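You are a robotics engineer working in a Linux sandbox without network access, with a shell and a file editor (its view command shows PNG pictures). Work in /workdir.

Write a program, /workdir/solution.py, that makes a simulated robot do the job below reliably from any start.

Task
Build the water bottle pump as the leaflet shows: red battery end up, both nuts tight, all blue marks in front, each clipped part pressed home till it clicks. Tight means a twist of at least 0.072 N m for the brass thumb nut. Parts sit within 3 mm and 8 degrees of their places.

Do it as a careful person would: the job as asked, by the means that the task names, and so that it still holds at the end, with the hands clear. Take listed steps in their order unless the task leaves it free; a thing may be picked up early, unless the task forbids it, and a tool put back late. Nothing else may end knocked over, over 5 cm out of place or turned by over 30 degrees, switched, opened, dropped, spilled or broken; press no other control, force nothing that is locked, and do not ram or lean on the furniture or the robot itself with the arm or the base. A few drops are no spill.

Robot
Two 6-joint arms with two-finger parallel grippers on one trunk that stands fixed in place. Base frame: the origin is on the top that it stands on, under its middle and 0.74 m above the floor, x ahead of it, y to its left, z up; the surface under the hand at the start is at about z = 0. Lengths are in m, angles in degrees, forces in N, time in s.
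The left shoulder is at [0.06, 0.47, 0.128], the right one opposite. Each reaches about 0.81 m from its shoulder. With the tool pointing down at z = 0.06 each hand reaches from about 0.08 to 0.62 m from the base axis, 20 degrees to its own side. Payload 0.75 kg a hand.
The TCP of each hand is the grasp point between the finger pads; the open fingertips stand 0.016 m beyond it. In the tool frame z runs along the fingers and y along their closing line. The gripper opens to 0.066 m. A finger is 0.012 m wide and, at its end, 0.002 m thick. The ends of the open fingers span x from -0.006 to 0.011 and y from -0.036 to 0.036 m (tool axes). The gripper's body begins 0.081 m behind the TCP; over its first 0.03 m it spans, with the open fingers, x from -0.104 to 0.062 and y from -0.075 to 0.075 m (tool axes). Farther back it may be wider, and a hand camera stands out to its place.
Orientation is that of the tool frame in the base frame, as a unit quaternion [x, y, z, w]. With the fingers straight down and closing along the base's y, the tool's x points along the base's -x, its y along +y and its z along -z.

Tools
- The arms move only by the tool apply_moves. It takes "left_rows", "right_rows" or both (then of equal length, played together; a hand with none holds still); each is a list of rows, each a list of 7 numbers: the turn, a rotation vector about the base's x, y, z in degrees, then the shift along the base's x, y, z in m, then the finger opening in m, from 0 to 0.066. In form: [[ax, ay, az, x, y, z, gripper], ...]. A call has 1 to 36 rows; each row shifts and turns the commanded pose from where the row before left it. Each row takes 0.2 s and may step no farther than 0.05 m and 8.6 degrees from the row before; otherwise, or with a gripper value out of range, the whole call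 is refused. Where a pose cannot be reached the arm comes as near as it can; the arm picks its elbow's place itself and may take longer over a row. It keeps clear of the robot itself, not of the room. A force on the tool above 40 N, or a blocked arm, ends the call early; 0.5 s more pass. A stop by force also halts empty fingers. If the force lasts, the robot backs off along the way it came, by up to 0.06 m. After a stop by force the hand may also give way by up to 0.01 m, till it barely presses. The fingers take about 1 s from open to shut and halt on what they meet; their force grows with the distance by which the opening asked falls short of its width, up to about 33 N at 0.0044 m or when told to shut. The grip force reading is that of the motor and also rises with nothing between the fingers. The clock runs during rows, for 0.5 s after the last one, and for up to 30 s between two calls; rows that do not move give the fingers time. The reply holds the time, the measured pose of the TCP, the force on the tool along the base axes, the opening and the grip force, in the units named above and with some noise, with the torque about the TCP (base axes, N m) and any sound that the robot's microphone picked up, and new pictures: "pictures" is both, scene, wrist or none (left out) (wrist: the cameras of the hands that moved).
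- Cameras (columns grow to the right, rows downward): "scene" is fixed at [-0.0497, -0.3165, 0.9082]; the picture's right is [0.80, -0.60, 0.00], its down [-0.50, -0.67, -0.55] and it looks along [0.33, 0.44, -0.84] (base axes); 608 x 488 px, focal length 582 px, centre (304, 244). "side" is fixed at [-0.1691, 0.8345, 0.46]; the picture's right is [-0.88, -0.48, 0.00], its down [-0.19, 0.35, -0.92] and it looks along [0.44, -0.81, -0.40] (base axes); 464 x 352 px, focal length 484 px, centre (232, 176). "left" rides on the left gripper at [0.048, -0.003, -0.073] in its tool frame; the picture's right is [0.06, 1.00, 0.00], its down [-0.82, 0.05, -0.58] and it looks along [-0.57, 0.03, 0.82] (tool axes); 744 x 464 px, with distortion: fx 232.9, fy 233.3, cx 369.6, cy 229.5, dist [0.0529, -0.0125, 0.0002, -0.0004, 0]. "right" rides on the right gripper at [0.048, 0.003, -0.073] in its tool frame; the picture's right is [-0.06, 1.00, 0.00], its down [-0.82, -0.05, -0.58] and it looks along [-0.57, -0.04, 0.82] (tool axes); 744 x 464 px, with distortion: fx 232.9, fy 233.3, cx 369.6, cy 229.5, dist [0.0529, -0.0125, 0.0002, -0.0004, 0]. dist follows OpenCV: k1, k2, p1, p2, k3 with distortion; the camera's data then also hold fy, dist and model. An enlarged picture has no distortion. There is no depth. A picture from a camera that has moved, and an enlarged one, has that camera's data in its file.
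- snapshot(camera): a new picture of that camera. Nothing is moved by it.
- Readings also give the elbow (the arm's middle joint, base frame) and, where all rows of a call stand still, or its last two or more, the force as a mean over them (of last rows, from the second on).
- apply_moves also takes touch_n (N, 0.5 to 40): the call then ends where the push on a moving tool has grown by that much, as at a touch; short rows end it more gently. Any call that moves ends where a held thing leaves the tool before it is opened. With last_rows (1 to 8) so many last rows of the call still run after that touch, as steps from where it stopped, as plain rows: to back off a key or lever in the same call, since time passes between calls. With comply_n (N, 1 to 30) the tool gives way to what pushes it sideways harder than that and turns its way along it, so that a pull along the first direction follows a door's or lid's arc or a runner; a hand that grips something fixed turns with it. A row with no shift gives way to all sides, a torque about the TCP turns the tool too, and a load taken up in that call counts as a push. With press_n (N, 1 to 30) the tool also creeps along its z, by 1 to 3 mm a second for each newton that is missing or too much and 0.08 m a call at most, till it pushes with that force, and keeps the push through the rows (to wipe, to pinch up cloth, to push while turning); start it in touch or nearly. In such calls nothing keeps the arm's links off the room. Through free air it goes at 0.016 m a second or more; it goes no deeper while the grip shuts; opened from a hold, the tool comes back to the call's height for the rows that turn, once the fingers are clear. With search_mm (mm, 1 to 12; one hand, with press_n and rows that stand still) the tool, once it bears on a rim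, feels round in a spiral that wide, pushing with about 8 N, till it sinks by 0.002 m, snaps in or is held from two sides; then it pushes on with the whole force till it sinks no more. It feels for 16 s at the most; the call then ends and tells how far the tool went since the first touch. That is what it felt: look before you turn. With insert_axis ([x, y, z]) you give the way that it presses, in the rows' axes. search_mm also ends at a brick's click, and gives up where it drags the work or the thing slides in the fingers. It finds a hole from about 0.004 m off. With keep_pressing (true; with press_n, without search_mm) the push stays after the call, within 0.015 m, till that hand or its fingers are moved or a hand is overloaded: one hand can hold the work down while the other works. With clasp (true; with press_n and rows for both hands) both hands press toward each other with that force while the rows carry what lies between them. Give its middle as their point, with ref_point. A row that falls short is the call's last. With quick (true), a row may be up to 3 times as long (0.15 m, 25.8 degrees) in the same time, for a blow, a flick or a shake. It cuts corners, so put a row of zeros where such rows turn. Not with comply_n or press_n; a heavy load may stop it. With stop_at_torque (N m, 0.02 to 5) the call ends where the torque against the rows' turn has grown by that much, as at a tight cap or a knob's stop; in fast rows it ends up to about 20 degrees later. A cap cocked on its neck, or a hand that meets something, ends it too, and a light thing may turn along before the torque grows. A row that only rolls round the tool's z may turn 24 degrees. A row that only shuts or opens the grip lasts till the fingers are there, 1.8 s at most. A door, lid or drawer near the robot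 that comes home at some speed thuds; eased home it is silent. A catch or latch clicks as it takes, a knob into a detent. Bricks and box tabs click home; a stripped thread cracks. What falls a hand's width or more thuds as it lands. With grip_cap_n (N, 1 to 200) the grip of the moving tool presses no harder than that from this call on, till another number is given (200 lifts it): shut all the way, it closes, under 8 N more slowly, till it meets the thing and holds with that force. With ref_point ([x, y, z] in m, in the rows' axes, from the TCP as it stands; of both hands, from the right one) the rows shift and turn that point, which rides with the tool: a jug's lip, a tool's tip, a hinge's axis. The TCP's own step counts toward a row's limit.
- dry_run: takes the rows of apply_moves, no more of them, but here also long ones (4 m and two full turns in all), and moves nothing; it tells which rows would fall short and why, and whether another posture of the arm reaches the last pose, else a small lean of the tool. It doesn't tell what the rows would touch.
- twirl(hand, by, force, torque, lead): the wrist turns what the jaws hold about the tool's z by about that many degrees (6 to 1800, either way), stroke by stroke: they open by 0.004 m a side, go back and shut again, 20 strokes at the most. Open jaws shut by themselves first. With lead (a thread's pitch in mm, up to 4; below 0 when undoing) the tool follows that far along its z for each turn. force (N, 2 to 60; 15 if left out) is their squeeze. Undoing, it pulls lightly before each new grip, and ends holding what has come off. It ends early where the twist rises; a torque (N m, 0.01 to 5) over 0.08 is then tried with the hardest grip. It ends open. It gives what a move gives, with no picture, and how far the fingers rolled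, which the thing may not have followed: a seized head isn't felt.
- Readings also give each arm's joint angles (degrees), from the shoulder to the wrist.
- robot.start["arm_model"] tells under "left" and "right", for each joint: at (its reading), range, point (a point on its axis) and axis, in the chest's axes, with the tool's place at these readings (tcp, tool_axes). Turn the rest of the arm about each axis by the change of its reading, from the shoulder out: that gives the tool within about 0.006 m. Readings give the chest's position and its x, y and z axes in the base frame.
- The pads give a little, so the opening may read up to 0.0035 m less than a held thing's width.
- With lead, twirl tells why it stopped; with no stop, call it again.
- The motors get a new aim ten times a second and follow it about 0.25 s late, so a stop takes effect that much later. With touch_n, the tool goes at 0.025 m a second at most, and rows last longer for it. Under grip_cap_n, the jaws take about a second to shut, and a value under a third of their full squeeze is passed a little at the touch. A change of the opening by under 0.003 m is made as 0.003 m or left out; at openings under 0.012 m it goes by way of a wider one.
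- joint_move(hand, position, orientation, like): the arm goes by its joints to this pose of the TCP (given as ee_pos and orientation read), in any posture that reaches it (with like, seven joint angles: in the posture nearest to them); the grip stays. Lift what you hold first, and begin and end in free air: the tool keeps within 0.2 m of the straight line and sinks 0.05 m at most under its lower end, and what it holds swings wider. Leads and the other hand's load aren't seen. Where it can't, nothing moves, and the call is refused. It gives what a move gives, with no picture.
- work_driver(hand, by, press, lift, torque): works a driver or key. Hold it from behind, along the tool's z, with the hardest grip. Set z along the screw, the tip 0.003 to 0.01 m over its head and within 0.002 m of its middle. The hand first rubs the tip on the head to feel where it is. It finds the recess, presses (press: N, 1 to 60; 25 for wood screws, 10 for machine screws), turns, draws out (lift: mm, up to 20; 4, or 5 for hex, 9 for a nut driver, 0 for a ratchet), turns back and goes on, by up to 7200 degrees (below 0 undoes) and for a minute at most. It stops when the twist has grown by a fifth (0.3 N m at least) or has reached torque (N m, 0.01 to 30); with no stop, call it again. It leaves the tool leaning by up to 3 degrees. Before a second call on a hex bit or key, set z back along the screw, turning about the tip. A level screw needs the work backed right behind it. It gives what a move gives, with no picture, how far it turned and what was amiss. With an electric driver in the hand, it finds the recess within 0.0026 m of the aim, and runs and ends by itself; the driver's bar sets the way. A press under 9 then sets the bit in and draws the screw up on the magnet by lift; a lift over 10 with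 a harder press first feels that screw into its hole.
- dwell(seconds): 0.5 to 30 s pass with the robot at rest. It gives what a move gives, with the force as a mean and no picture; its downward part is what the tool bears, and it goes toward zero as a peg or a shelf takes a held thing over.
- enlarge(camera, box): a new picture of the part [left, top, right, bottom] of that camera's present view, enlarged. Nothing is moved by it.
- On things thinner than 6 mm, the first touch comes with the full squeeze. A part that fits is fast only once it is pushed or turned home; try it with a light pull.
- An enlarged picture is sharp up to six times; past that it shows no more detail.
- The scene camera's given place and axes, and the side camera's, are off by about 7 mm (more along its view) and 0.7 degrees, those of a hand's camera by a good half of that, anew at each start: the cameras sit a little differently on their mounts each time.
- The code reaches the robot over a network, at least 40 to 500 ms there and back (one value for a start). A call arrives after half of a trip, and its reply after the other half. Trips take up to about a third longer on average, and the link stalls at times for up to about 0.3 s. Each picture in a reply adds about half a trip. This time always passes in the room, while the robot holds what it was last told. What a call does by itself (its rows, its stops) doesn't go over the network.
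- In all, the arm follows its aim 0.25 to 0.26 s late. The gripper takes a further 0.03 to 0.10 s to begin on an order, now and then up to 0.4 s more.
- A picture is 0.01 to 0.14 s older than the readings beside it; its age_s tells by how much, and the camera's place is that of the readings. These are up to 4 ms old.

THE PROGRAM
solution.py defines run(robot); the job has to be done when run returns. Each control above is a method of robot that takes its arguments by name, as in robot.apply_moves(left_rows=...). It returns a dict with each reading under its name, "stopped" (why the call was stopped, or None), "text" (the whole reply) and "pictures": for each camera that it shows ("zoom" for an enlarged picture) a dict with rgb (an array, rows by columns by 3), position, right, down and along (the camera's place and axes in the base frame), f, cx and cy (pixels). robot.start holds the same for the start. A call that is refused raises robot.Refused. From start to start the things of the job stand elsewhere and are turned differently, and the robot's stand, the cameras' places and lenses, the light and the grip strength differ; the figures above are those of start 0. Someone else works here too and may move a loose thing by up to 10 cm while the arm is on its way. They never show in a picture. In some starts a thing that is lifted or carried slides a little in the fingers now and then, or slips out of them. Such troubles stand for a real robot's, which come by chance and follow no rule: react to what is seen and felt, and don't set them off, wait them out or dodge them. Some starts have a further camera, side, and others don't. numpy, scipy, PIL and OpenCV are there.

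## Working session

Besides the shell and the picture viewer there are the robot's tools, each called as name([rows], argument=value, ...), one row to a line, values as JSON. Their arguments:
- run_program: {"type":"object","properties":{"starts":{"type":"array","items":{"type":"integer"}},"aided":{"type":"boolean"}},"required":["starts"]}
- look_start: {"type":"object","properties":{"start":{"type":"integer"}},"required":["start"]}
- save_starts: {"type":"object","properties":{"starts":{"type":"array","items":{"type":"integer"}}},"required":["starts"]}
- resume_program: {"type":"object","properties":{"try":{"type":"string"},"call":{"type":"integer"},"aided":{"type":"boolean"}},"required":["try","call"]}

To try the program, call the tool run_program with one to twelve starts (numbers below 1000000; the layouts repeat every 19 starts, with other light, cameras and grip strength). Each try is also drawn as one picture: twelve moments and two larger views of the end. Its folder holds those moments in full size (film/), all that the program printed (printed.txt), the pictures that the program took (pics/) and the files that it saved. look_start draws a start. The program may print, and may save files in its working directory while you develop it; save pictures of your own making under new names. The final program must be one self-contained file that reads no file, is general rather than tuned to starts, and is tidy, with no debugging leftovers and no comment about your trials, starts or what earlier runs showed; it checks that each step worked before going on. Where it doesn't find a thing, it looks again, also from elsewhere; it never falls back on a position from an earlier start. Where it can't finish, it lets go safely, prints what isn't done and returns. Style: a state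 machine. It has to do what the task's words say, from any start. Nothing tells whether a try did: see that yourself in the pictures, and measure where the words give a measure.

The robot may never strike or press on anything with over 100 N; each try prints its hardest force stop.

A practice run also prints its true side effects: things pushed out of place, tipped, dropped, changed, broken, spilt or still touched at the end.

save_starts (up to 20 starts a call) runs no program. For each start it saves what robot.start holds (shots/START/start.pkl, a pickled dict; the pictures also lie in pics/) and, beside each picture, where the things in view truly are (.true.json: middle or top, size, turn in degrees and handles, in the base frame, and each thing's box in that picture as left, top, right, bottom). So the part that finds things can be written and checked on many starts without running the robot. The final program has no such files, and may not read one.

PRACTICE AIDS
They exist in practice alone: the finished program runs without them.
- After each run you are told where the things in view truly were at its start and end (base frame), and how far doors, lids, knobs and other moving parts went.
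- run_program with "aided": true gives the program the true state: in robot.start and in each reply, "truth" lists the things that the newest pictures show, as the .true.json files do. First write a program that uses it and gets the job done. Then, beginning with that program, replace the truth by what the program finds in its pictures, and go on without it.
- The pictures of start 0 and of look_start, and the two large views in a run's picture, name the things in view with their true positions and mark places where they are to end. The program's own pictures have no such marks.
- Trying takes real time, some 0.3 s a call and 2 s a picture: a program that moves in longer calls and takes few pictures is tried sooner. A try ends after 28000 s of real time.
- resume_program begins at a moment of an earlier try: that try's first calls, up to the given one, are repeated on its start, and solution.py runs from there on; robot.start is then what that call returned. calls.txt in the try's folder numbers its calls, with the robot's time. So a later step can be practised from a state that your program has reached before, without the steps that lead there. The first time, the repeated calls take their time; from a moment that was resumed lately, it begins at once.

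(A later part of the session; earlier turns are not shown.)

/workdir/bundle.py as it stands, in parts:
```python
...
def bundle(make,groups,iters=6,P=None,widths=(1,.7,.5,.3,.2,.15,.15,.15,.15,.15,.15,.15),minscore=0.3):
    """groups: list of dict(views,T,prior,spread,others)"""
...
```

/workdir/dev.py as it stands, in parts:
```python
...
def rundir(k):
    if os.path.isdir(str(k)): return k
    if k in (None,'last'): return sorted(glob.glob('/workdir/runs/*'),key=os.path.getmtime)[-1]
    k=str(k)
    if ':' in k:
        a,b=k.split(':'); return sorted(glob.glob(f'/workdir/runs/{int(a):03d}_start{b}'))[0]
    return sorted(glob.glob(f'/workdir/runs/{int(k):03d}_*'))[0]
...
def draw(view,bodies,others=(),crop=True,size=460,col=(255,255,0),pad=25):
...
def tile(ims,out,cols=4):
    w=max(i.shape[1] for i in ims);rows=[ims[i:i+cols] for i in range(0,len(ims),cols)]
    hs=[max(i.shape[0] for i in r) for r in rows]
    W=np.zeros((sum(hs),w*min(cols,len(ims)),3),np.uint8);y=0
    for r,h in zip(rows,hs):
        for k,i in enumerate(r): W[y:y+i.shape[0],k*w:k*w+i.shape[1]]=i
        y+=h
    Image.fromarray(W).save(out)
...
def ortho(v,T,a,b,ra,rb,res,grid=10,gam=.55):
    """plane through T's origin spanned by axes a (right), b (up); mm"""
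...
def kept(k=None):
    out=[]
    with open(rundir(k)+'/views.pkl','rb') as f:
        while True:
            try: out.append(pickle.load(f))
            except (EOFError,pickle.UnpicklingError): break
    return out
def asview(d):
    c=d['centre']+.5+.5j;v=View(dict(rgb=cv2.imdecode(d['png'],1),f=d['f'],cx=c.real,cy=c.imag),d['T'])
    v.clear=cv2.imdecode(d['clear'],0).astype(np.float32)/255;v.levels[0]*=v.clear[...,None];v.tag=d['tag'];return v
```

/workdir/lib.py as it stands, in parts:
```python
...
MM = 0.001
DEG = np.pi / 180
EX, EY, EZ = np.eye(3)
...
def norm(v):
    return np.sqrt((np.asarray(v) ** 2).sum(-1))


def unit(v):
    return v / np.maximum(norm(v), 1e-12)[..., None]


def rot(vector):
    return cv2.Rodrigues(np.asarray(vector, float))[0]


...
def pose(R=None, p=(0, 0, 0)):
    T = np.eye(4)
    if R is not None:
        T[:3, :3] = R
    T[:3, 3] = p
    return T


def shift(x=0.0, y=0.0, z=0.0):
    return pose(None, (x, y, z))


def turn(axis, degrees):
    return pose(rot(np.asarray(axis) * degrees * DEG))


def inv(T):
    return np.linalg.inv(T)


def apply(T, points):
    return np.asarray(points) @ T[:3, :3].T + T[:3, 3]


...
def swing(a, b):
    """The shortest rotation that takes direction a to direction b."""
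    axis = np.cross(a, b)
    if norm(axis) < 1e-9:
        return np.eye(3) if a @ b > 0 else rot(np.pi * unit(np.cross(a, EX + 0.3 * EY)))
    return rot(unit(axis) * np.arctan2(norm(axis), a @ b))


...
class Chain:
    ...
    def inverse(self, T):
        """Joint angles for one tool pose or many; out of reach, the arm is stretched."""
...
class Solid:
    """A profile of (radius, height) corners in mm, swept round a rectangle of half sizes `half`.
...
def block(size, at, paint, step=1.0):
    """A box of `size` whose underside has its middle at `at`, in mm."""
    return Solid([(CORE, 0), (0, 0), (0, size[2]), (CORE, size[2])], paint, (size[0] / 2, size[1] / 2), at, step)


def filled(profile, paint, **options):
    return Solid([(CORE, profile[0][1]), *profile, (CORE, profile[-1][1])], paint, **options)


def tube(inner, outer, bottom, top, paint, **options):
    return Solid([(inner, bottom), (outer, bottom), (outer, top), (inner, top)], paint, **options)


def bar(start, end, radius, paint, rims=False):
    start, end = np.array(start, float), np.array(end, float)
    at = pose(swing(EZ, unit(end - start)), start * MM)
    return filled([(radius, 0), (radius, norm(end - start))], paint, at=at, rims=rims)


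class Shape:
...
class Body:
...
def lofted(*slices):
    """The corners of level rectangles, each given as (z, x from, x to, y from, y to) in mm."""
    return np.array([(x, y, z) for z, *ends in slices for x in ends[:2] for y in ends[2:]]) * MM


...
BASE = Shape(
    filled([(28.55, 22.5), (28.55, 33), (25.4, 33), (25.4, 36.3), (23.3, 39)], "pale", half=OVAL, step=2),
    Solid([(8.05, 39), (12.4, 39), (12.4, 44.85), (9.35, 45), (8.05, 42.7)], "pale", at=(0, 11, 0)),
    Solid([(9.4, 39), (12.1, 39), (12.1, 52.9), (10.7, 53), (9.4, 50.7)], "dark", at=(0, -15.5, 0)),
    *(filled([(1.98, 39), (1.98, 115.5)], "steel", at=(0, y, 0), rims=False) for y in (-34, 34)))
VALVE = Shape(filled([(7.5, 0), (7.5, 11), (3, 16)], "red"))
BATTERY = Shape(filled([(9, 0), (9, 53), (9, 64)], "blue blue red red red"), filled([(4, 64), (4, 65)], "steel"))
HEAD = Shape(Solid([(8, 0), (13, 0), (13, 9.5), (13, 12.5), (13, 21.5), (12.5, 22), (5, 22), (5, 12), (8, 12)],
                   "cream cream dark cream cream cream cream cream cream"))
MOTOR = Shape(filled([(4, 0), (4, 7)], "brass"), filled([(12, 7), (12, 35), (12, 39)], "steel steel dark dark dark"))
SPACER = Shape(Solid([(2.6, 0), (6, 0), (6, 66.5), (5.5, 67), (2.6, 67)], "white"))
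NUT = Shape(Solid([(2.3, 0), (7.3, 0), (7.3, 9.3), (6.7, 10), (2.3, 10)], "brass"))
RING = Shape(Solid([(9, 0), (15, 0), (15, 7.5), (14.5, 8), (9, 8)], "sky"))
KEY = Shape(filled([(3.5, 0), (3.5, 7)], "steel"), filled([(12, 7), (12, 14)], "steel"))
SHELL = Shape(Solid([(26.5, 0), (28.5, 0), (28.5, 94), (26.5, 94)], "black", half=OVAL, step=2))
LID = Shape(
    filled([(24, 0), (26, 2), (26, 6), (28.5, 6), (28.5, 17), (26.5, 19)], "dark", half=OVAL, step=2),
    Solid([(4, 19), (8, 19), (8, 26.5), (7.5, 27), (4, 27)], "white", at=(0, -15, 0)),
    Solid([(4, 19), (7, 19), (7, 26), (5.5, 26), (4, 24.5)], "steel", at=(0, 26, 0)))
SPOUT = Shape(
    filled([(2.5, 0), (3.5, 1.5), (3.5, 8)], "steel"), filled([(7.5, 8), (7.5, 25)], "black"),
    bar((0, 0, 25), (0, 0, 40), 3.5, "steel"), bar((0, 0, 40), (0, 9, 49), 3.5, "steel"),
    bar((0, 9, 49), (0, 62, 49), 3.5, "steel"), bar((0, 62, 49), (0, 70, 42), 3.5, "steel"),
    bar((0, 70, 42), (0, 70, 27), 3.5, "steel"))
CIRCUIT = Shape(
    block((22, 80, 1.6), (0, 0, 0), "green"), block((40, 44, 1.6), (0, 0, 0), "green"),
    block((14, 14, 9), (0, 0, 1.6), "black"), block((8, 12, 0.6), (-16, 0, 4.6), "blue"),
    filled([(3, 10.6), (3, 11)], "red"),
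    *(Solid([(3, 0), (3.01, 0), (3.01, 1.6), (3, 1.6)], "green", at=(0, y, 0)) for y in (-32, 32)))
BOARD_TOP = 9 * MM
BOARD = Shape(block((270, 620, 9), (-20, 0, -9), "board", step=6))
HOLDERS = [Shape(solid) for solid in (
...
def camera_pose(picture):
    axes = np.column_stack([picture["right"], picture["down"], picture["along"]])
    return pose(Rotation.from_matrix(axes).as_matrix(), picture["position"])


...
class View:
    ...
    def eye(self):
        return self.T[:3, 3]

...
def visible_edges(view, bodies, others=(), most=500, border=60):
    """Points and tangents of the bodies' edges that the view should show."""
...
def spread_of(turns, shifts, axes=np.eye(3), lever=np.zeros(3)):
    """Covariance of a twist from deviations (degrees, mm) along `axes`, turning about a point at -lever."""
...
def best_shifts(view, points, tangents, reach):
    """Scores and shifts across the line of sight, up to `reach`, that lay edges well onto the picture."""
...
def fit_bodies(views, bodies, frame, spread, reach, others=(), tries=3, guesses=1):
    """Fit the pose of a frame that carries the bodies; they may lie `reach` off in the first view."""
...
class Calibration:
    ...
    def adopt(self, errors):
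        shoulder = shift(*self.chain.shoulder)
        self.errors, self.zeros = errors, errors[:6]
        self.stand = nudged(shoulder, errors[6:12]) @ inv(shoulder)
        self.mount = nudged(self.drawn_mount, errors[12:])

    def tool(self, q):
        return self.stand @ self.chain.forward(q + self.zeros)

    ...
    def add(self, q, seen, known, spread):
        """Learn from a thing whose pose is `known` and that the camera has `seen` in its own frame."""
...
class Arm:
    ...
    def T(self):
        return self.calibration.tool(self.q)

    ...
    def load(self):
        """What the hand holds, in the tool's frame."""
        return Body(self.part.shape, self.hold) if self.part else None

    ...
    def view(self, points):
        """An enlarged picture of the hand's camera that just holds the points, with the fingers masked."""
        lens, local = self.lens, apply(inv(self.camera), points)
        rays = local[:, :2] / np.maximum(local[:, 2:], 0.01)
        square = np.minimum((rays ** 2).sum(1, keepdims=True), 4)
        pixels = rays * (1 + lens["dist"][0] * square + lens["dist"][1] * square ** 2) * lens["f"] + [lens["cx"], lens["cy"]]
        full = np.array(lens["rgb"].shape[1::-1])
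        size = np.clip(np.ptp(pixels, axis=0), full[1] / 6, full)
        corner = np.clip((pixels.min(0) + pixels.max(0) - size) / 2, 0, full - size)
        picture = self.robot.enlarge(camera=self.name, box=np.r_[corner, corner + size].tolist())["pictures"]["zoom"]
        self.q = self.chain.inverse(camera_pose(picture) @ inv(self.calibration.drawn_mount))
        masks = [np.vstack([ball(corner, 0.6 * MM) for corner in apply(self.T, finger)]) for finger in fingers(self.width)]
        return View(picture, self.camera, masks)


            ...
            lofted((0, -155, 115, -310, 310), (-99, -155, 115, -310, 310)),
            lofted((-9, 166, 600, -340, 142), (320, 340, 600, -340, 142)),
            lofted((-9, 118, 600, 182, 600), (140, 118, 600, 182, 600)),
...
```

```bash
cd /workdir && cat >> bundle.py <<'EOF'
def recal(r,shapes):
    C=pickle.load(open(rundir(r)+'/cal.pkl','rb'));st=load(r)[0][2]
    class Rb: start=st
    F=C['F'];known=F@shift(z=.045);K=kept(r);arms={}
    for i,h in enumerate(('left','right')):
        A=arms[h]=Arm(Rb,h);c=A.calibration;old=Arm(Rb,h).calibration;old.adopt(C['cal'][i][0])
        for d in K:
            if d['tag'][0]!='calibrate' or d['tag'][1]!=h: continue
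            v=asview(d);v.T=old.tool(d['tag'][2])@old.mount
            f=fit_bodies([v],[Body(s,F) for s in shapes],known,spread_of(2,5),0)
            if f.score>.5: c.add(d['tag'][2],inv(v.T)@f.T,known,f.spread)
    for d in K:
        h,q=d['tag'][1:3] if d['tag'][0]=='calibrate' else d['tag'][-2:]
        c=arms[h].calibration;d['T']=inv(F)@c.tool(q)@c.mount;d['F']=F;d['run']=r
    return K
EOF
cat > t2.py <<'EOF'
from bundle import *
runs=['13:0','13:13','13:2','13:11','13:15']
def make(P):
    b=block((P('bx',269),P('by',618),8),(P('bcx',-20),P('bcy',0),-8),'board',step=4)
    return Shape(b,*BASE.solids,
     tube(P('a0',9.45),P('a1',12.7),0,P('a2',11),'dark',at=(P('ax',-35),P('ay',100),0)),
     tube(P('b0',4.4),P('b1',13),0,P('b2',6.6),'dark',at=(P('bbx',-105),P('bby',225),0)),
     tube(P('c0',3.7),P('c1',10.4),0,P('c2',7.3),'dark',at=(P('cx',-105),P('cy',-245),0)),
     tube(P('d0',3.9),P('d1',9.2),0,P('d2',8.5),'dark',at=(P('dx',50),P('dy',-283),0)),
     block((P('p0',16),P('p1',5.5),P('p2',44)),(P('px',50),P('py',-245),0),'dark',step=2),
     *(block((P('r0',32),P('r1',7.4),12),(50,165+s*P('ry',23),0),'dark',step=2) for s in(-1,1)),
     filled([(P('n0',36),0),(P('n0',36),P('n1',13.7))],'dark',step=2),
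     *(block((P('k0',9),P('k1',34),P('k2',28)),(s*P('kx',33.2),0,0),'dark',step=2) for s in(-1,1)))
G=[]
for r in runs:
    K=recal(r,[BASE])
    for d in [d for d in K if d['tag'][0]=='survey']+[d for d in K if d['tag'][0]=='calibrate'][::2]:
        v=asview(d);v.levels={};v.rgb=None
        G.append(dict(views=[v],T=np.eye(4),prior=np.eye(4),spread=spread_of(.08,.4)))
bundle(make,G,8,minscore=.2)
EOF
time python3 t2.py
```

```text
0 score [0.45 0.63 0.69] step 0.672
1 score [0.51 0.65 0.72] step 0.531
2 score [0.53 0.65 0.72] step 0.396
3 score [0.53 0.65 0.72] step 0.263
4 score [0.54 0.65 0.72] step 0.211
5 score [0.54 0.65 0.72] step 0.123
6 score [0.54 0.65 0.72] step 0.085
7 score [0.54 0.65 0.72] step 0.052
bx=268.62 by=618.48 bcx=-20.02 bcy=-0.05 a0=9.54 a1=12.91 a2=11.04 ax=-35.04 ay=99.95 b0=4.56 b1=13.13 b2=6.62 bbx=-104.88 bby=224.76 c0=3.68 c1=10.58 c2=7.92 cx=-104.60 cy=-244.69 d0=4.26 d1=9.36 d2=8.58 dx=50.12 dy=-282.67 p0=15.80 p1=6.11 p2=43.39 px=50.10 py=-245.77 r0=31.57 r1=7.06 ry=23.21 n0=35.52 n1=11.37 k0=8.95 k1=33.50 k2=27.64 kx=33.32
real	2m59.747s
user	4m2.314s
sys	0m0.552s
```

```bash
cd /workdir && python3 - <<'EOF'
s=open('src/c_parts.py').read()
s=s[:s.index("BOARD = Shape(")]+'''BOARD = Shape(block((268.6, 618.6, 8.3), (-20, 0, -8.3), "board", step=6))
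HOLDERS = [Shape(solid) for solid in (
    tube(9.55, 12.9, 0, 11, "dark", at=(-35, 100, 0)), tube(4.55, 13.1, 0, 6.7, "dark", at=(-105, 225, 0)),
    tube(3.7, 10.6, 0, 7.9, "dark", at=(-105, -245, 0)), tube(4.25, 9.35, 0, 8.6, "dark", at=(50, -283, 0)),
    block((15.8, 6, 43.5), (50, -246, 0), "dark", step=2), filled([(35.5, 0), (35.5, 11.4)], "dark", step=2),
    *(block((31.6, 7.1, 11.8), (50, y, 0), "dark", step=2) for y in (141.8, 188.2)),
    *(block((9, 33.5, 27.7), (x, 0, 0), "dark", step=2) for x in (-33.3, 33.3)))]
'''
open('src/c_parts.py','w').write(s)
s=open('src/e_arm.py').read()
s=s.replace('''        picture = self.robot.enlarge(camera=self.name, box=np.r_[corner, corner + size].tolist())["pictures"]["zoom"]
        self.q = self.chain.inverse(camera_pose(picture) @ inv(self.calibration.drawn_mount))
''','''        for _ in range(4):
            before = self.T[:3, 3]
            picture = self.robot.enlarge(camera=self.name, box=np.r_[corner, corner + size].tolist())["pictures"]["zoom"]
            self.q = self.chain.inverse(camera_pose(picture) @ inv(self.calibration.drawn_mount))
            if norm(self.T[:3, 3] - before) < 0.8 * MM:
                break
''')
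open('src/e_arm.py','w').write(s)
s=open('src/f_cell.py').read()
a=s.index("            lofted((-9, 166");b=s.index("UNSEEN")
s=s[:a]+'''            lofted((-9, 168, 400, -340, 160), (270, 316, 400, -340, 160)),
            lofted((-9, 122, 400, 187, 600), (80, 122, 400, 187, 600)),
            lofted((-9, -170, 400, 362, 600), (48, -170, 400, 362, 600))]
'''+s[b:]
open('src/f_cell.py','w').write(s)
EOF
cat src/*.py > lib.py; cat > t3.py <<'EOF'
from bundle import *
A=[]
for r in ['13:0','13:13','13:2','13:11','13:15','13:6']: A+=recal(r,[BASE,BOARD,*HOLDERS[:5],*HOLDERS[6:8]])
pickle.dump(A,open('v/all.pkl','wb'))
K=[d for d in A if d['tag'][0]=='calibrate' and d['run']=='13:11']
K.sort(key=lambda d:unit(d['T'][:3,3])[2])
B=[Body(s,np.eye(4)) for s in (HOLDERS[5],*HOLDERS[8:])]
tile([draw(asview(d),B,[Body(BASE,np.eye(4))],size=520) for d in K[:18:3]],'v/a.png',3)
EOF
time python3 t3.py
```

```text
real	0m10.286s
user	0m9.778s
sys	0m0.659s
```

View /workdir/v/a.png

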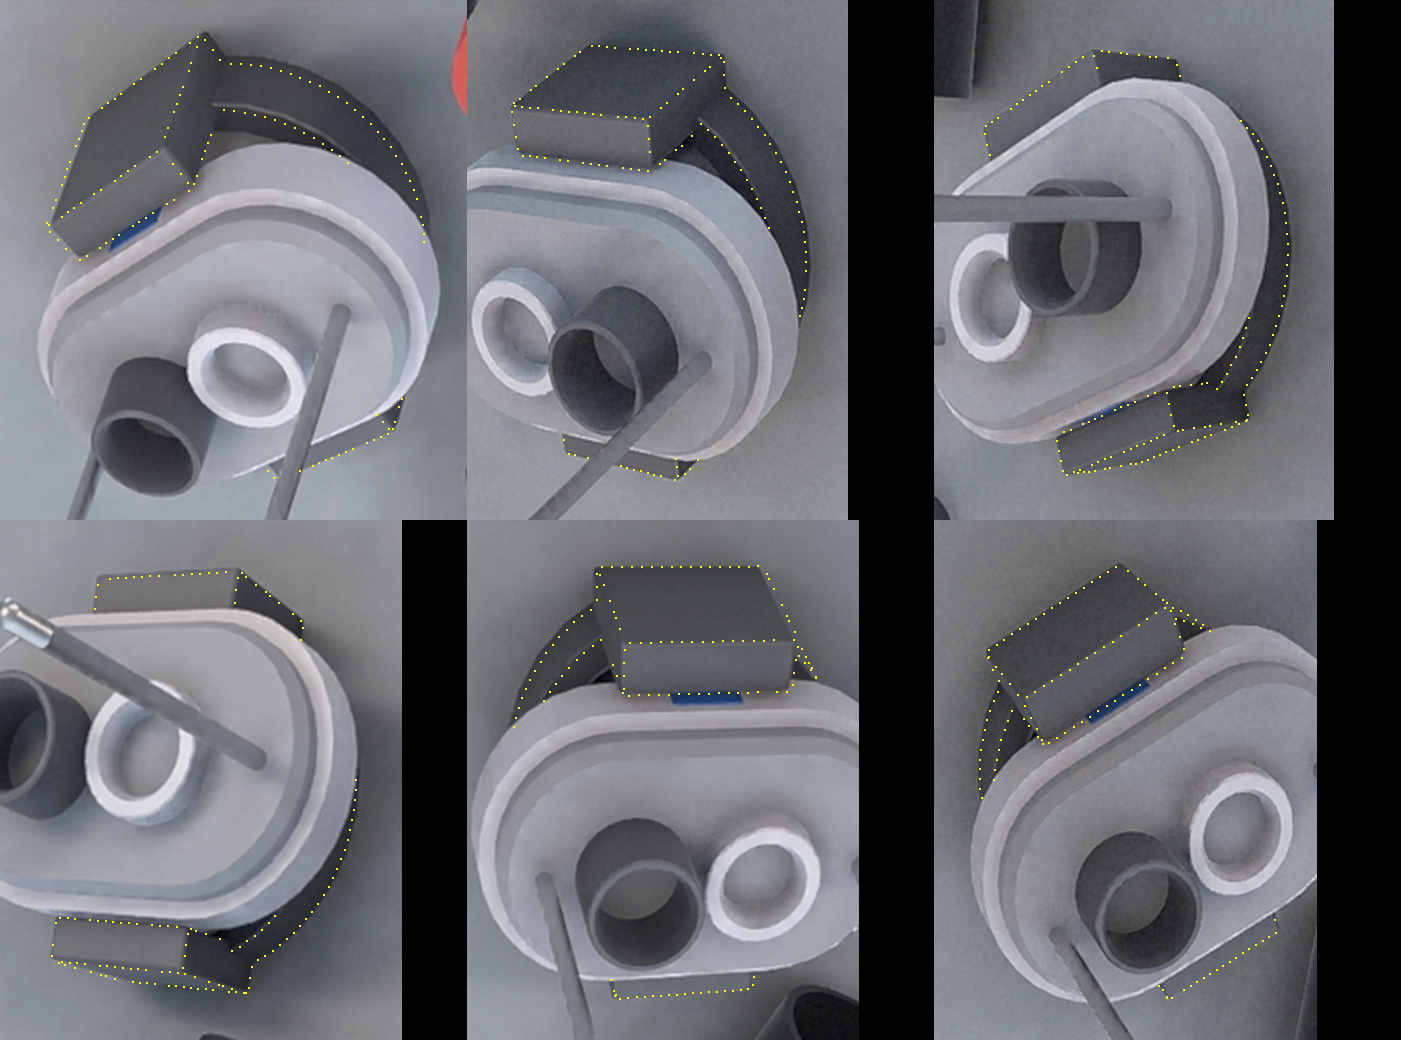

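```bash
cd /workdir && sed -i 's/filled(\[(35.5, 0), (35.5, 11.4)\], "dark", step=2)/tube(34.5, 35.9, 0, 11, "dark", step=2)/' src/c_parts.py && python3 - <<'EOF'
s=open('src/c_parts.py').read()
s=s.replace('VALVE = Shape(filled([(7.5, 0), (7.5, 11), (3, 16)], "red"))','VALVE = Shape(filled([(7.5, 0), (7.5, 11.5), (4, 16)], "red"))')
s=s.replace('filled([(4, 0), (4, 7)], "brass"), filled([(12, 7)','filled([(4, 0), (4, 6)], "brass"), filled([(12, 6)')
s=s.replace('for y in (-32, 32)','for y in (-34, 34)')
open('src/c_parts.py','w').write(s)
EOF
cat src/*.py > lib.py; cat > t4.py <<'EOF'
from bundle import *
A=pickle.load(open('v/all.pkl','rb'))
SH={'red valve':VALVE,'blue battery':BATTERY,'pump head':HEAD,'pump motor':MOTOR,'white spacer':SPACER,'green circuit board':CIRCUIT,'brass thumb nut':NUT,'black pump shell':SHELL,'grey pump lid':LID,'steel spout':SPOUT,'blue lamp ring':RING,'silver key':KEY}
G={}
for i,d in enumerate(A):
    if d['tag'][0]=='part': G.setdefault((d['tag'][1]['name'],d['run'],tuple(d['tag'][1]['centre'])),[]).append(i)
out=[]
for (n,r,c),I in sorted(G.items()):
    d=A[I[0]];t=d['tag'][1];p=apply(inv(d['F'])@d['tag'][2],c);sh=SH[n];V=[asview(A[i]) for i in I]
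    rnd=sh not in(CIRCUIT,SHELL,LID,SPOUT);tl=t['tilt']
    if rnd: Rs=[turn(EZ,y)@turn(EX,tl) for y in range(0,360 if 3<tl<177 else 1,10)]
    elif tl<45: Rs=[turn(EZ,t['yaw']+90)@turn(EZ,w)@turn(EX,tl)@turn(EZ,-w) for w in range(0,360 if tl>2 else 1,30)]
    else: Rs=[turn(EZ,y)@turn(EY,s*90) for y in range(0,360,10) for s in ((1,-1) if sh is SPOUT else (-1,))]
    S=[]
    for R in Rs:
        T=shift(*p)@R@shift(*-sh.middle);e=visible_edges(V[0],[Body(sh,T)]);S.append((max([s for s,_ in best_shifts(V[0],e[0],e[1],.005)]+[0]),T))
    S.sort(key=lambda x:-x[0]);M=shift(*sh.middle)
    f=max((fit_bodies(V,[Body(sh,T)],T@M,spread_of(5,1.5),.003,guesses=15) for _,T in S[:3]),key=lambda f:f.score)
    out.append(dict(name=n,run=r,I=I,T=f.T@inv(M),score=f.score,truth=t,p=p))
    print(n.split()[-1],r[3:],tl,round(f.score,2),end=' | ')
pickle.dump(out,open('v/groups.pkl','wb'))
EOF
time python3 t4.py
```

```text
shell 0 90 0.35 | shell 11 90 0.29 | shell 13 90 0.62 | shell 15 0 0.4 | shell 2 90 0.45 | shell 6 90 0.46 | battery 0 0 0.44 | battery 11 0 0.5 | battery 13 0 0.42 | battery 15 0 0.39 | battery 2 0 0.37 | battery 6 0 0.51 | ring 0 0 0.19 | ring 11 0 0.22 | ring 13 0 0.3 | ring 15 18 0.23 | ring 2 0 0.17 | ring 6 29 0.24 | nut 0 0 0.48 | nut 0 0 0.43 | nut 11 0 0.43 | nut 11 0 0.45 | nut 13 0 0.49 | nut 13 0 0.5 | nut 15 0 0.48 | nut 15 0 0.47 | nut 2 0 0.4 | nut 2 0 0.41 | nut 6 0 0.36 | nut 6 0 0.21 | board 0 0 0.43 | board 11 0 0.46 | board 13 0 0.49 | board 15 0 0.45 | board 2 0 0.45 | board 6 0 0.46 | lid 0 0 0.26 | lid 11 0 0.32 | lid 13 0 0.34 | lid 15 12 0.34 | lid 2 0 0.27 | lid 6 0 0.31 | head 0 28 0.46 | head 11 90 0.46 | head 13 0 0.45 | head 15 26 0.4 | head 2 0 0.41 | head 6 180 0.43 | motor 0 90 0.52 | motor 11 90 0.42 | motor 13 90 0.44 | motor 15 90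 0.48 | motor 2 90 0.3 | motor 6 90 0.45 | valve 0 0 0.56 | valve 11 0 0.42 | valve 13 0 0.54 | valve 15 0 0.57 | valve 2 0 0.51 | valve 6 0 0.52 | key 0 0 0.31 | key 11 0 0.35 | key 13 0 0.35 | key 15 32 0.23 | key 2 0 0.19 | key 6 0 0.3 | spout 0 90 0.22 | spout 11 93 0.34 | spout 13 1 0.39 | spout 15 100 0.31 | spout 2 96 0.25 | spout 6 101 0.22 | spacer 0 0 0.49 | spacer 0 0 0.43 | spacer 11 0 0.58 | spacer 11 0 0.44 | spacer 13 0 0.63 | spacer 13 0 0.48 | spacer 15 0 0.51 | spacer 15 0 0.53 | spacer 2 0 0.45 | spacer 2 0 0.43 | spacer 6 0 0.51 | spacer 6 0 0.5 | 
real	0m18.166s
user	0m18.594s
sys	0m0.626s
```

```bash
cd /workdir && cat >> bundle.py <<'EOF'
def groups(name,runs=None,flat=False):
    A=pickle.load(open('v/all.pkl','rb'));out=[]
    for g in pickle.load(open('v/groups.pkl','rb')):
        if name not in g['name'] or (runs and g['run'][3:] not in runs): continue
        t=g['truth'];T=g['T'];S=spread_of(5,3)
        if t['tilt']==0 and 'spout' not in name:
            z=round(t['foot_top_z'][0]-.009,3);T=pose(swing(T[:3,2],EZ)@T[:3,:3],[*T[:2,3],z]);S=spread_of([.1,.1,5],[2,2,.15])
            if name not in('lid','circuit'): T[:2,3]=g['p'][:2]
        elif flat: continue
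        V=[asview(A[i]) for i in g['I']]
        for v in V: v.levels={0:v.levels[0]} if not flat else {}
        out.append(dict(g,views=V,T=T,prior=T,spread=S))
    return out
EOF
cat > t5.py <<'EOF'
from bundle import *
ims=[]
g=groups('circuit',['11'])[0];v=g['views'][0]
T=shift(.05,.165,.012)
ims.append(ortho(v,T@shift(z=.0016),EY,-EX,(-45,45),(-25,25),.125,5))
ims.append((255*(g['views'][1].rgb/255.)**.6).astype(np.uint8))
ims.append((255*(g['views'][3].rgb/255.)**.6).astype(np.uint8))
g=groups('spout',['13'])[0]
ims.append(ortho(g['views'][1],shift(.05,-.283,0),EY,EZ,(-12,82),(-2,58),.13,5))
g=groups('spout',['11'])[0]
ims.append(ortho(g['views'][0],g['T'],EY,EZ,(-12,82),(-4,56),.13,5))
g=groups('lid',['15'])[0]
ims.append((255*(g['views'][2].rgb/255.)**.5).astype(np.uint8))
tile(ims,'v/a.png',2)
ims=[]
for n,r,k in(('head','6',0),('head','6',2),('head','11',1),('head','0',1),('key','15',1),('key','15',2),('key','15',3),('ring','6',1),('ring','15',2),('shell','15',0),('shell','15',1),('shell','15',2),('shell','15',3),('shell','0',1),('motor','0',0),('motor','15',2)):
    v=groups(n,[r])[0]['views'][k];ims.append(cv2.resize((255*(v.rgb[:,141:603]/255.)**.55).astype(np.uint8),(300,300),interpolation=cv2.INTER_AREA))
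tile(ims,'v/b.png',6)
EOF
python3 t5.py
```

```text
(no output)
```

View /workdir/v/a.png

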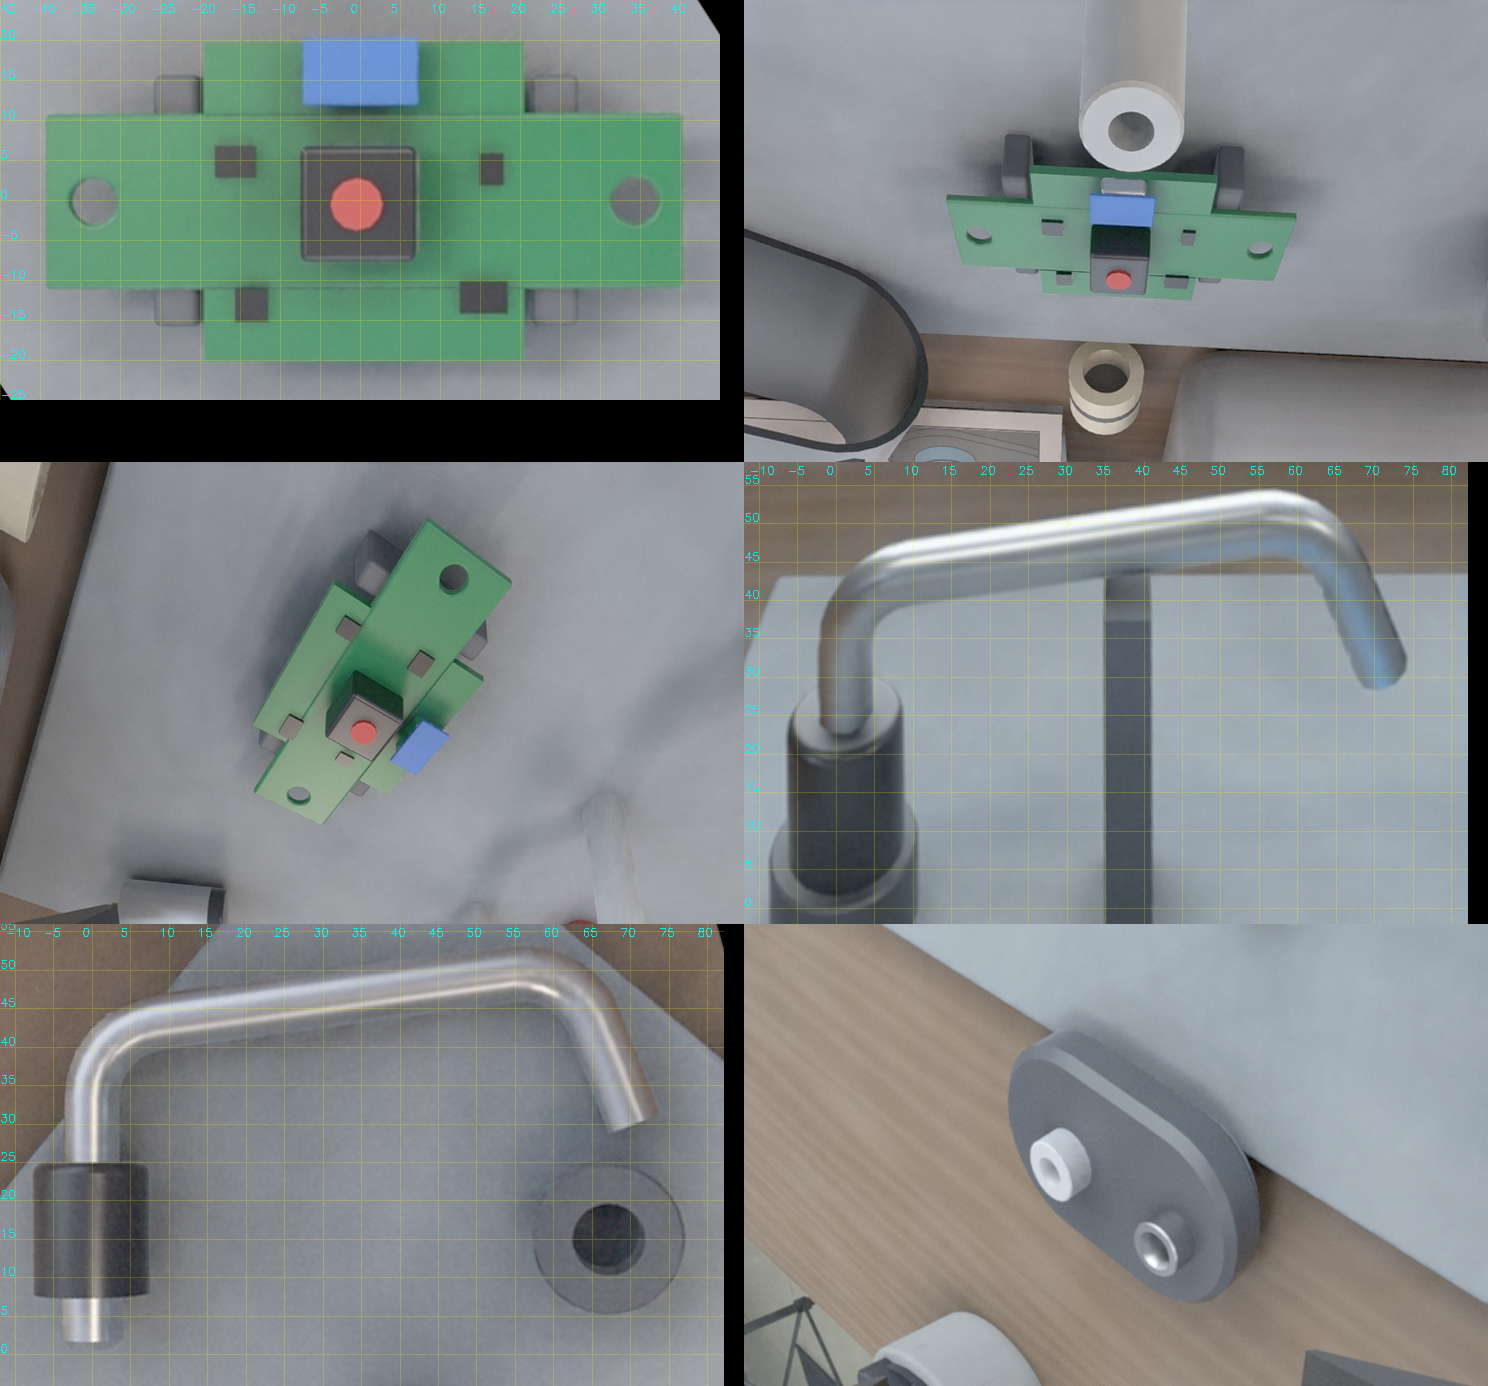

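View /workdir/v/b.png

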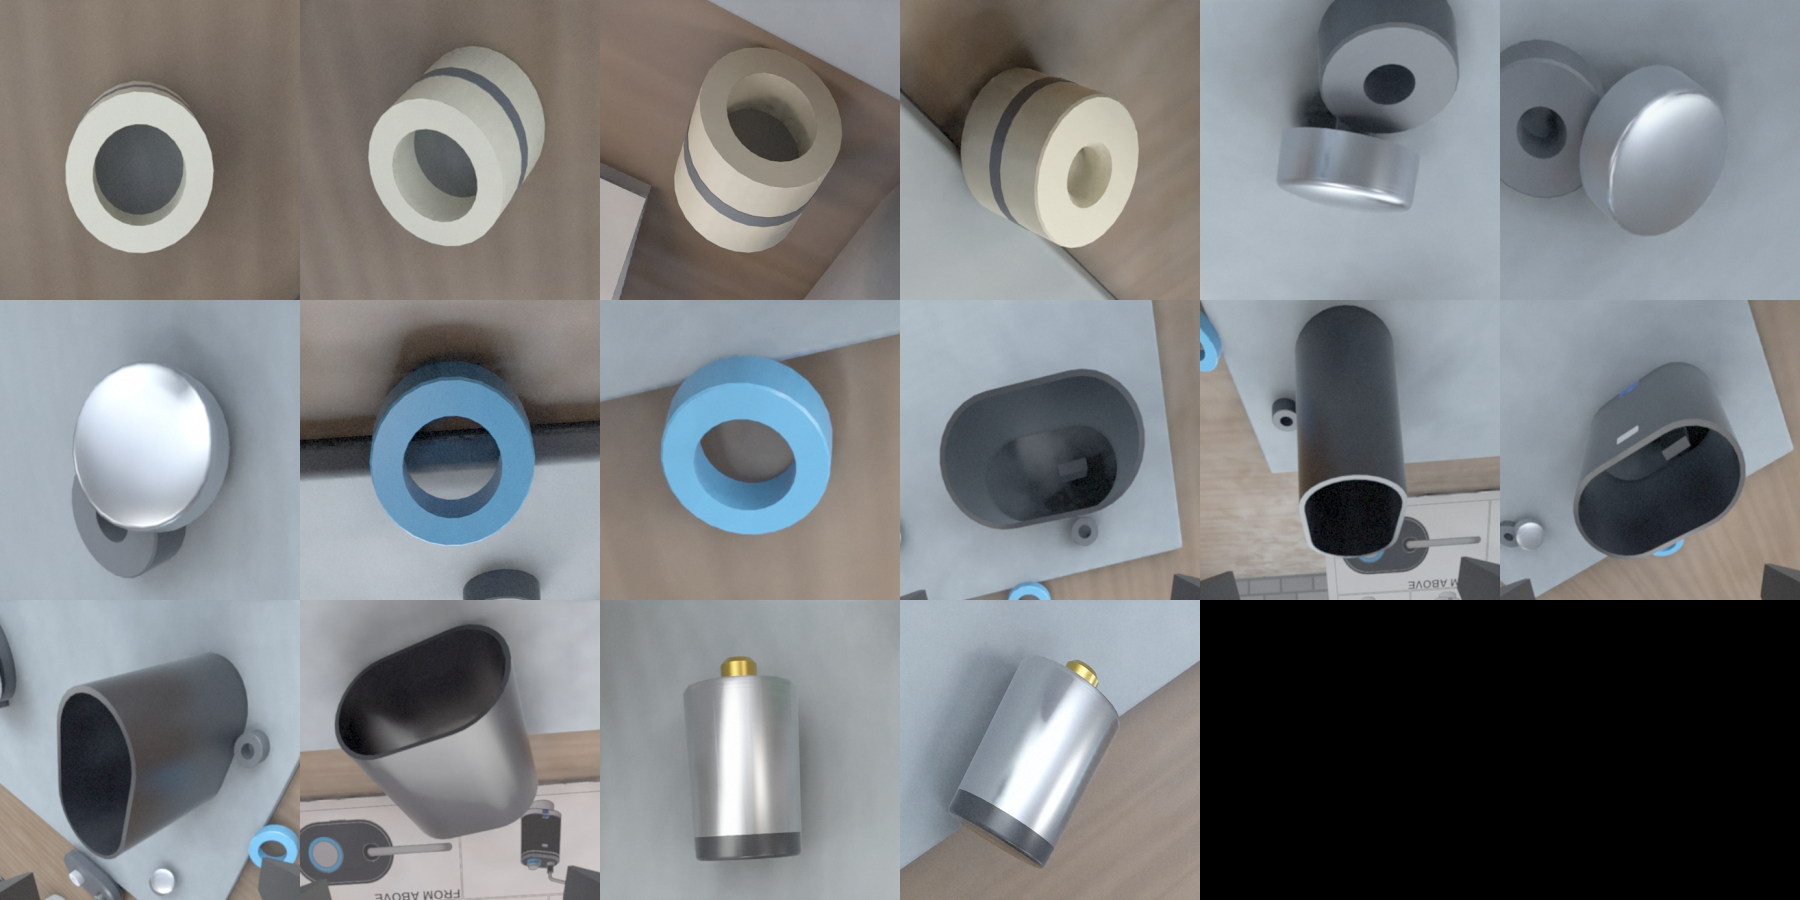

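```bash
cd /workdir && cat > t6.py <<'EOF'
from bundle import *
import io,contextlib
M=dict(
valve=lambda P:Shape(filled([(P('rb',6.8),0),(P('r',7.5),P('zb',1)),(P('r',7.5),P('z1',12)),(P('rt',4),P('z2',16))],'red')),
battery=lambda P:Shape(filled([(P('rb',8),0),(P('r',9),P('zb',1)),(P('r',9),P('z1',54)),(P('r',9),P('z2',63.5))],'blue'),filled([(P('rn',3.8),P('z2',63.5)),(P('rn',3.8),P('z3',65))],'steel')),
head=lambda P:Shape(Solid([(P('ri',8),0),(P('r',13),0),(P('r',13),P('z1',9.5)),(P('r',13),P('z2',12.5)),(P('r',13),P('z3',21.2)),(P('rt',12.2),P('z4',22)),(P('rh',5.2),P('z4',22)),(P('rh',5.2),P('z5',16)),(1,P('z5',16)),(1,P('z6',9.5)),(P('ri',8),P('z6',9.5))],'cream')),
motor=lambda P:Shape(filled([(P('s0',3),P('z0',0)),(P('s1',4),P('z1',1)),(P('s1',4),6)],'brass'),filled([(P('r',12),6),(P('r',12),P('z2',34)),(P('r',12),P('z3',38.5))],'steel')),
spacer=lambda P:Shape(Solid([(P('ri',2.5),0),(P('r',6),0),(P('r',6),P('z1',66.3)),(P('rt',5.4),P('z2',67)),(P('ri',2.5),P('z2',67))],'white')),
nut=lambda P:Shape(Solid([(P('ri',2.2),0),(P('r',7.3),0),(P('r',7.3),P('z1',9)),(P('rt',6.3),P('z2',10)),(P('ri',2.2),P('z2',10))],'brass')),
ring=lambda P:Shape(Solid([(P('ri',9),0),(P('r',15),0),(P('r',15),P('z1',7.3)),(P('rt',14.4),P('z2',8)),(P('ri',9),P('z2',8))],'sky')),
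key=lambda P:Shape(filled([(3.3,0),(3.3,P('z0',6))],'steel'),filled([(P('r',12),P('z0',6)),(P('r',12),P('z1',13.5))],'steel')),
shell=lambda P:Shape(Solid([(P('ri',26.5),0),(P('r',28.5),0),(P('r',28.5),P('h',94)),(P('ri',26.5),P('h',94))],'black',half=(0,P('half',18)),step=2)),
lid=lambda P:Shape(filled([(25.4,0),(25.4,P('z0',7)),(P('r',28.5),P('z0',7)),(P('r',28.5),P('z1',17)),(P('rt',26.5),P('z2',19))],'dark',half=(0,P('half',18)),step=2),
  Solid([(P('wi',3.6),P('z2',19)),(P('wo',8),P('z2',19)),(P('wo',8),P('wz',26.3)),(P('wt',7.4),P('wh',27)),(P('wi',3.6),P('wh',27))],'white',at=(0,P('wy',-18),0)),
  Solid([(P('si',4),P('z2',19)),(P('so',7.7),P('z2',19)),(P('so',7.7),P('sh',26.7)),(P('st',5.5),P('sh',26.7)),(P('si',4),P('sz',24.5))],'steel',at=(0,P('sy',24),0))),
)
def spout(P):
    pts=[(0,24),(0,P('a',35)),(P('b0',2),P('b1',40)),(P('c0',7),P('c1',42.7)),(P('d0',56),P('d1',48.7)),(P('e0',61),P('e1',48)),(P('f0',64.7),P('f1',44.5)),(P('g0',70.5),P('g1',29.5))]
    return Shape(filled([(P('s0',2.8),P('z0',.3)),(P('s1',3.8),P('z1',1.3)),(P('s1',3.8),7)],'steel'),filled([(P('r',7.5),7),(P('r',7.5),P('z2',24))],'black'),*(bar((0,*a),(0,*b),P('t',3.5),'steel') for a,b in zip(pts,pts[1:])))
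M['spout']=spout
M['circuit']=lambda P:Shape(block((P('a',22),P('b',80),P('t',1.6)),(0,0,0),'green'),block((P('c',40),P('d',40),P('t',1.6)),(0,0,0),'green'),block((P('s',13.5),P('s',13.5),P('sh',8)),(0,0,1.6),'black'),block((P('bx',8),P('by',14),.3),(P('bc',-16),0,P('bz',5)),'blue'),filled([(P('rr',3),9.6),(P('rr',3),P('rz',10.6))],'red'),*(tube(P('hr',3),P('hr',3)+.01,0,P('t',1.6),'green',at=(0,s*P('hy',34),0)) for s in(1,-1)))
if __name__=='__main__':
  for n in sys.argv[1:]:
    G=groups(n,flat=n in('valve','battery','spacer','nut','circuit'))[:7];o=io.StringIO()
    if n=='spout':
        for g in G: g['T']=g['T']@shift(z=.0007)
    if n=='lid':
        for g in G:
            if g['truth']['tilt']==0: g['T']=g['prior']=pose(rot(EZ*(g['truth']['yaw']+90)*DEG),[*g['p'][:2],g['T'][2,3]])
    with contextlib.redirect_stdout(o): P=bundle(M[n],G,9,minscore=.2)
    print(n,'\n'.join(o.getvalue().split('\n')[-3:-1]),flush=True)
    sh=M[n](P);G.sort(key=lambda g:-g['score'])
    pickle.dump([draw(v,[Body(sh,g['T'])],size=380) for g in G[:2] for v in g['views'][1:3]],open(f'v/{n}.pkl','wb'))
EOF
export OMP_NUM_THREADS=1 OPENBLAS_NUM_THREADS=1; (python3 t6.py valve battery head motor spacer nut ring > v/o1 &  python3 t6.py key shell lid spout circuit > v/o2; wait); cat v/o1 v/o2
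```

```text
valve 8 score [0.59 0.64 0.68] step 0.001
rb=7.69 r=7.54 zb=-0.43 z1=10.21 rt=4.01 z2=13.82
battery 8 score [0.54 0.56 0.63] step 0.01
rb=8.00 r=8.90 zb=-0.46 z1=52.55 z2=62.01 rn=3.91 z3=63.55
head 8 score [0.44 0.46 0.56] step 0.061
ri=8.27 r=13.08 z1=8.63 z2=11.81 z3=21.34 rt=12.81 z4=21.69 rh=5.62 z5=15.01 z6=8.83
motor 8 score [0.36 0.52 0.57] step 0.006
s0=2.73 z0=0.61 s1=3.71 z1=1.54 r=11.96 z2=34.80 z3=39.29
spacer 8 score [0.48 0.51 0.63] step 0.007
ri=2.58 r=6.01 z1=65.41 rt=5.84 z2=65.77
nut 8 score [0.49 0.55 0.61] step 0.037
ri=2.40 r=7.32 z1=7.88 rt=6.94 z2=8.35
ring 8 score [0.2  0.24 0.27] step 0.09
ri=8.94 r=15.20 z1=6.71 rt=14.83 z2=7.30
key 8 score [0.28 0.4  0.48] step 0.008
z0=3.41 r=11.47 z1=11.77
shell 8 score [0.41 0.53 0.67] step 0.025
ri=25.87 r=28.38 h=93.94 half=17.82
lid 8 score [0.45 0.51 0.58] step 0.087
z0=4.27 r=28.47 z1=13.73 rt=26.06 z2=16.45 half=17.98 wi=3.99 wo=8.75 wz=24.42 wt=8.83 wh=24.61 wy=-16.17 si=4.28 so=7.16 sh=24.21 st=5.88 sz=22.88 sy=24.48
spout 8 score [0.27 0.35 0.46] step 0.093
a=34.98 b0=2.97 b1=40.43 c0=7.43 c1=42.73 d0=55.82 d1=48.23 e0=62.15 e1=47.38 f0=64.43 f1=44.77 g0=70.58 g1=29.53 s0=2.41 z0=0.09 s1=3.83 z1=0.93 r=7.23 z2=23.48 t=3.37
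circuit 8 score [0.51 0.54 0.56] step 0.048
a=21.89 b=79.98 t=0.77 c=40.21 d=40.22 s=13.79 sh=7.77 bx=8.36 by=14.14 bc=-16.09 bz=5.34 rr=3.04 rz=10.90 hr=2.97 hy=34.05
```

```bash
cd /workdir && cat > t7.py <<'EOF'
from dev import *
ims=[]
for n in sys.argv[1:]: ims+=pickle.load(open(f'v/{n}.pkl','rb'))[::3]
tile(ims,'v/a.png',5)
EOF
python3 t7.py valve head motor nut ring key lid spout circuit spacer
```

```text
(no output)
```

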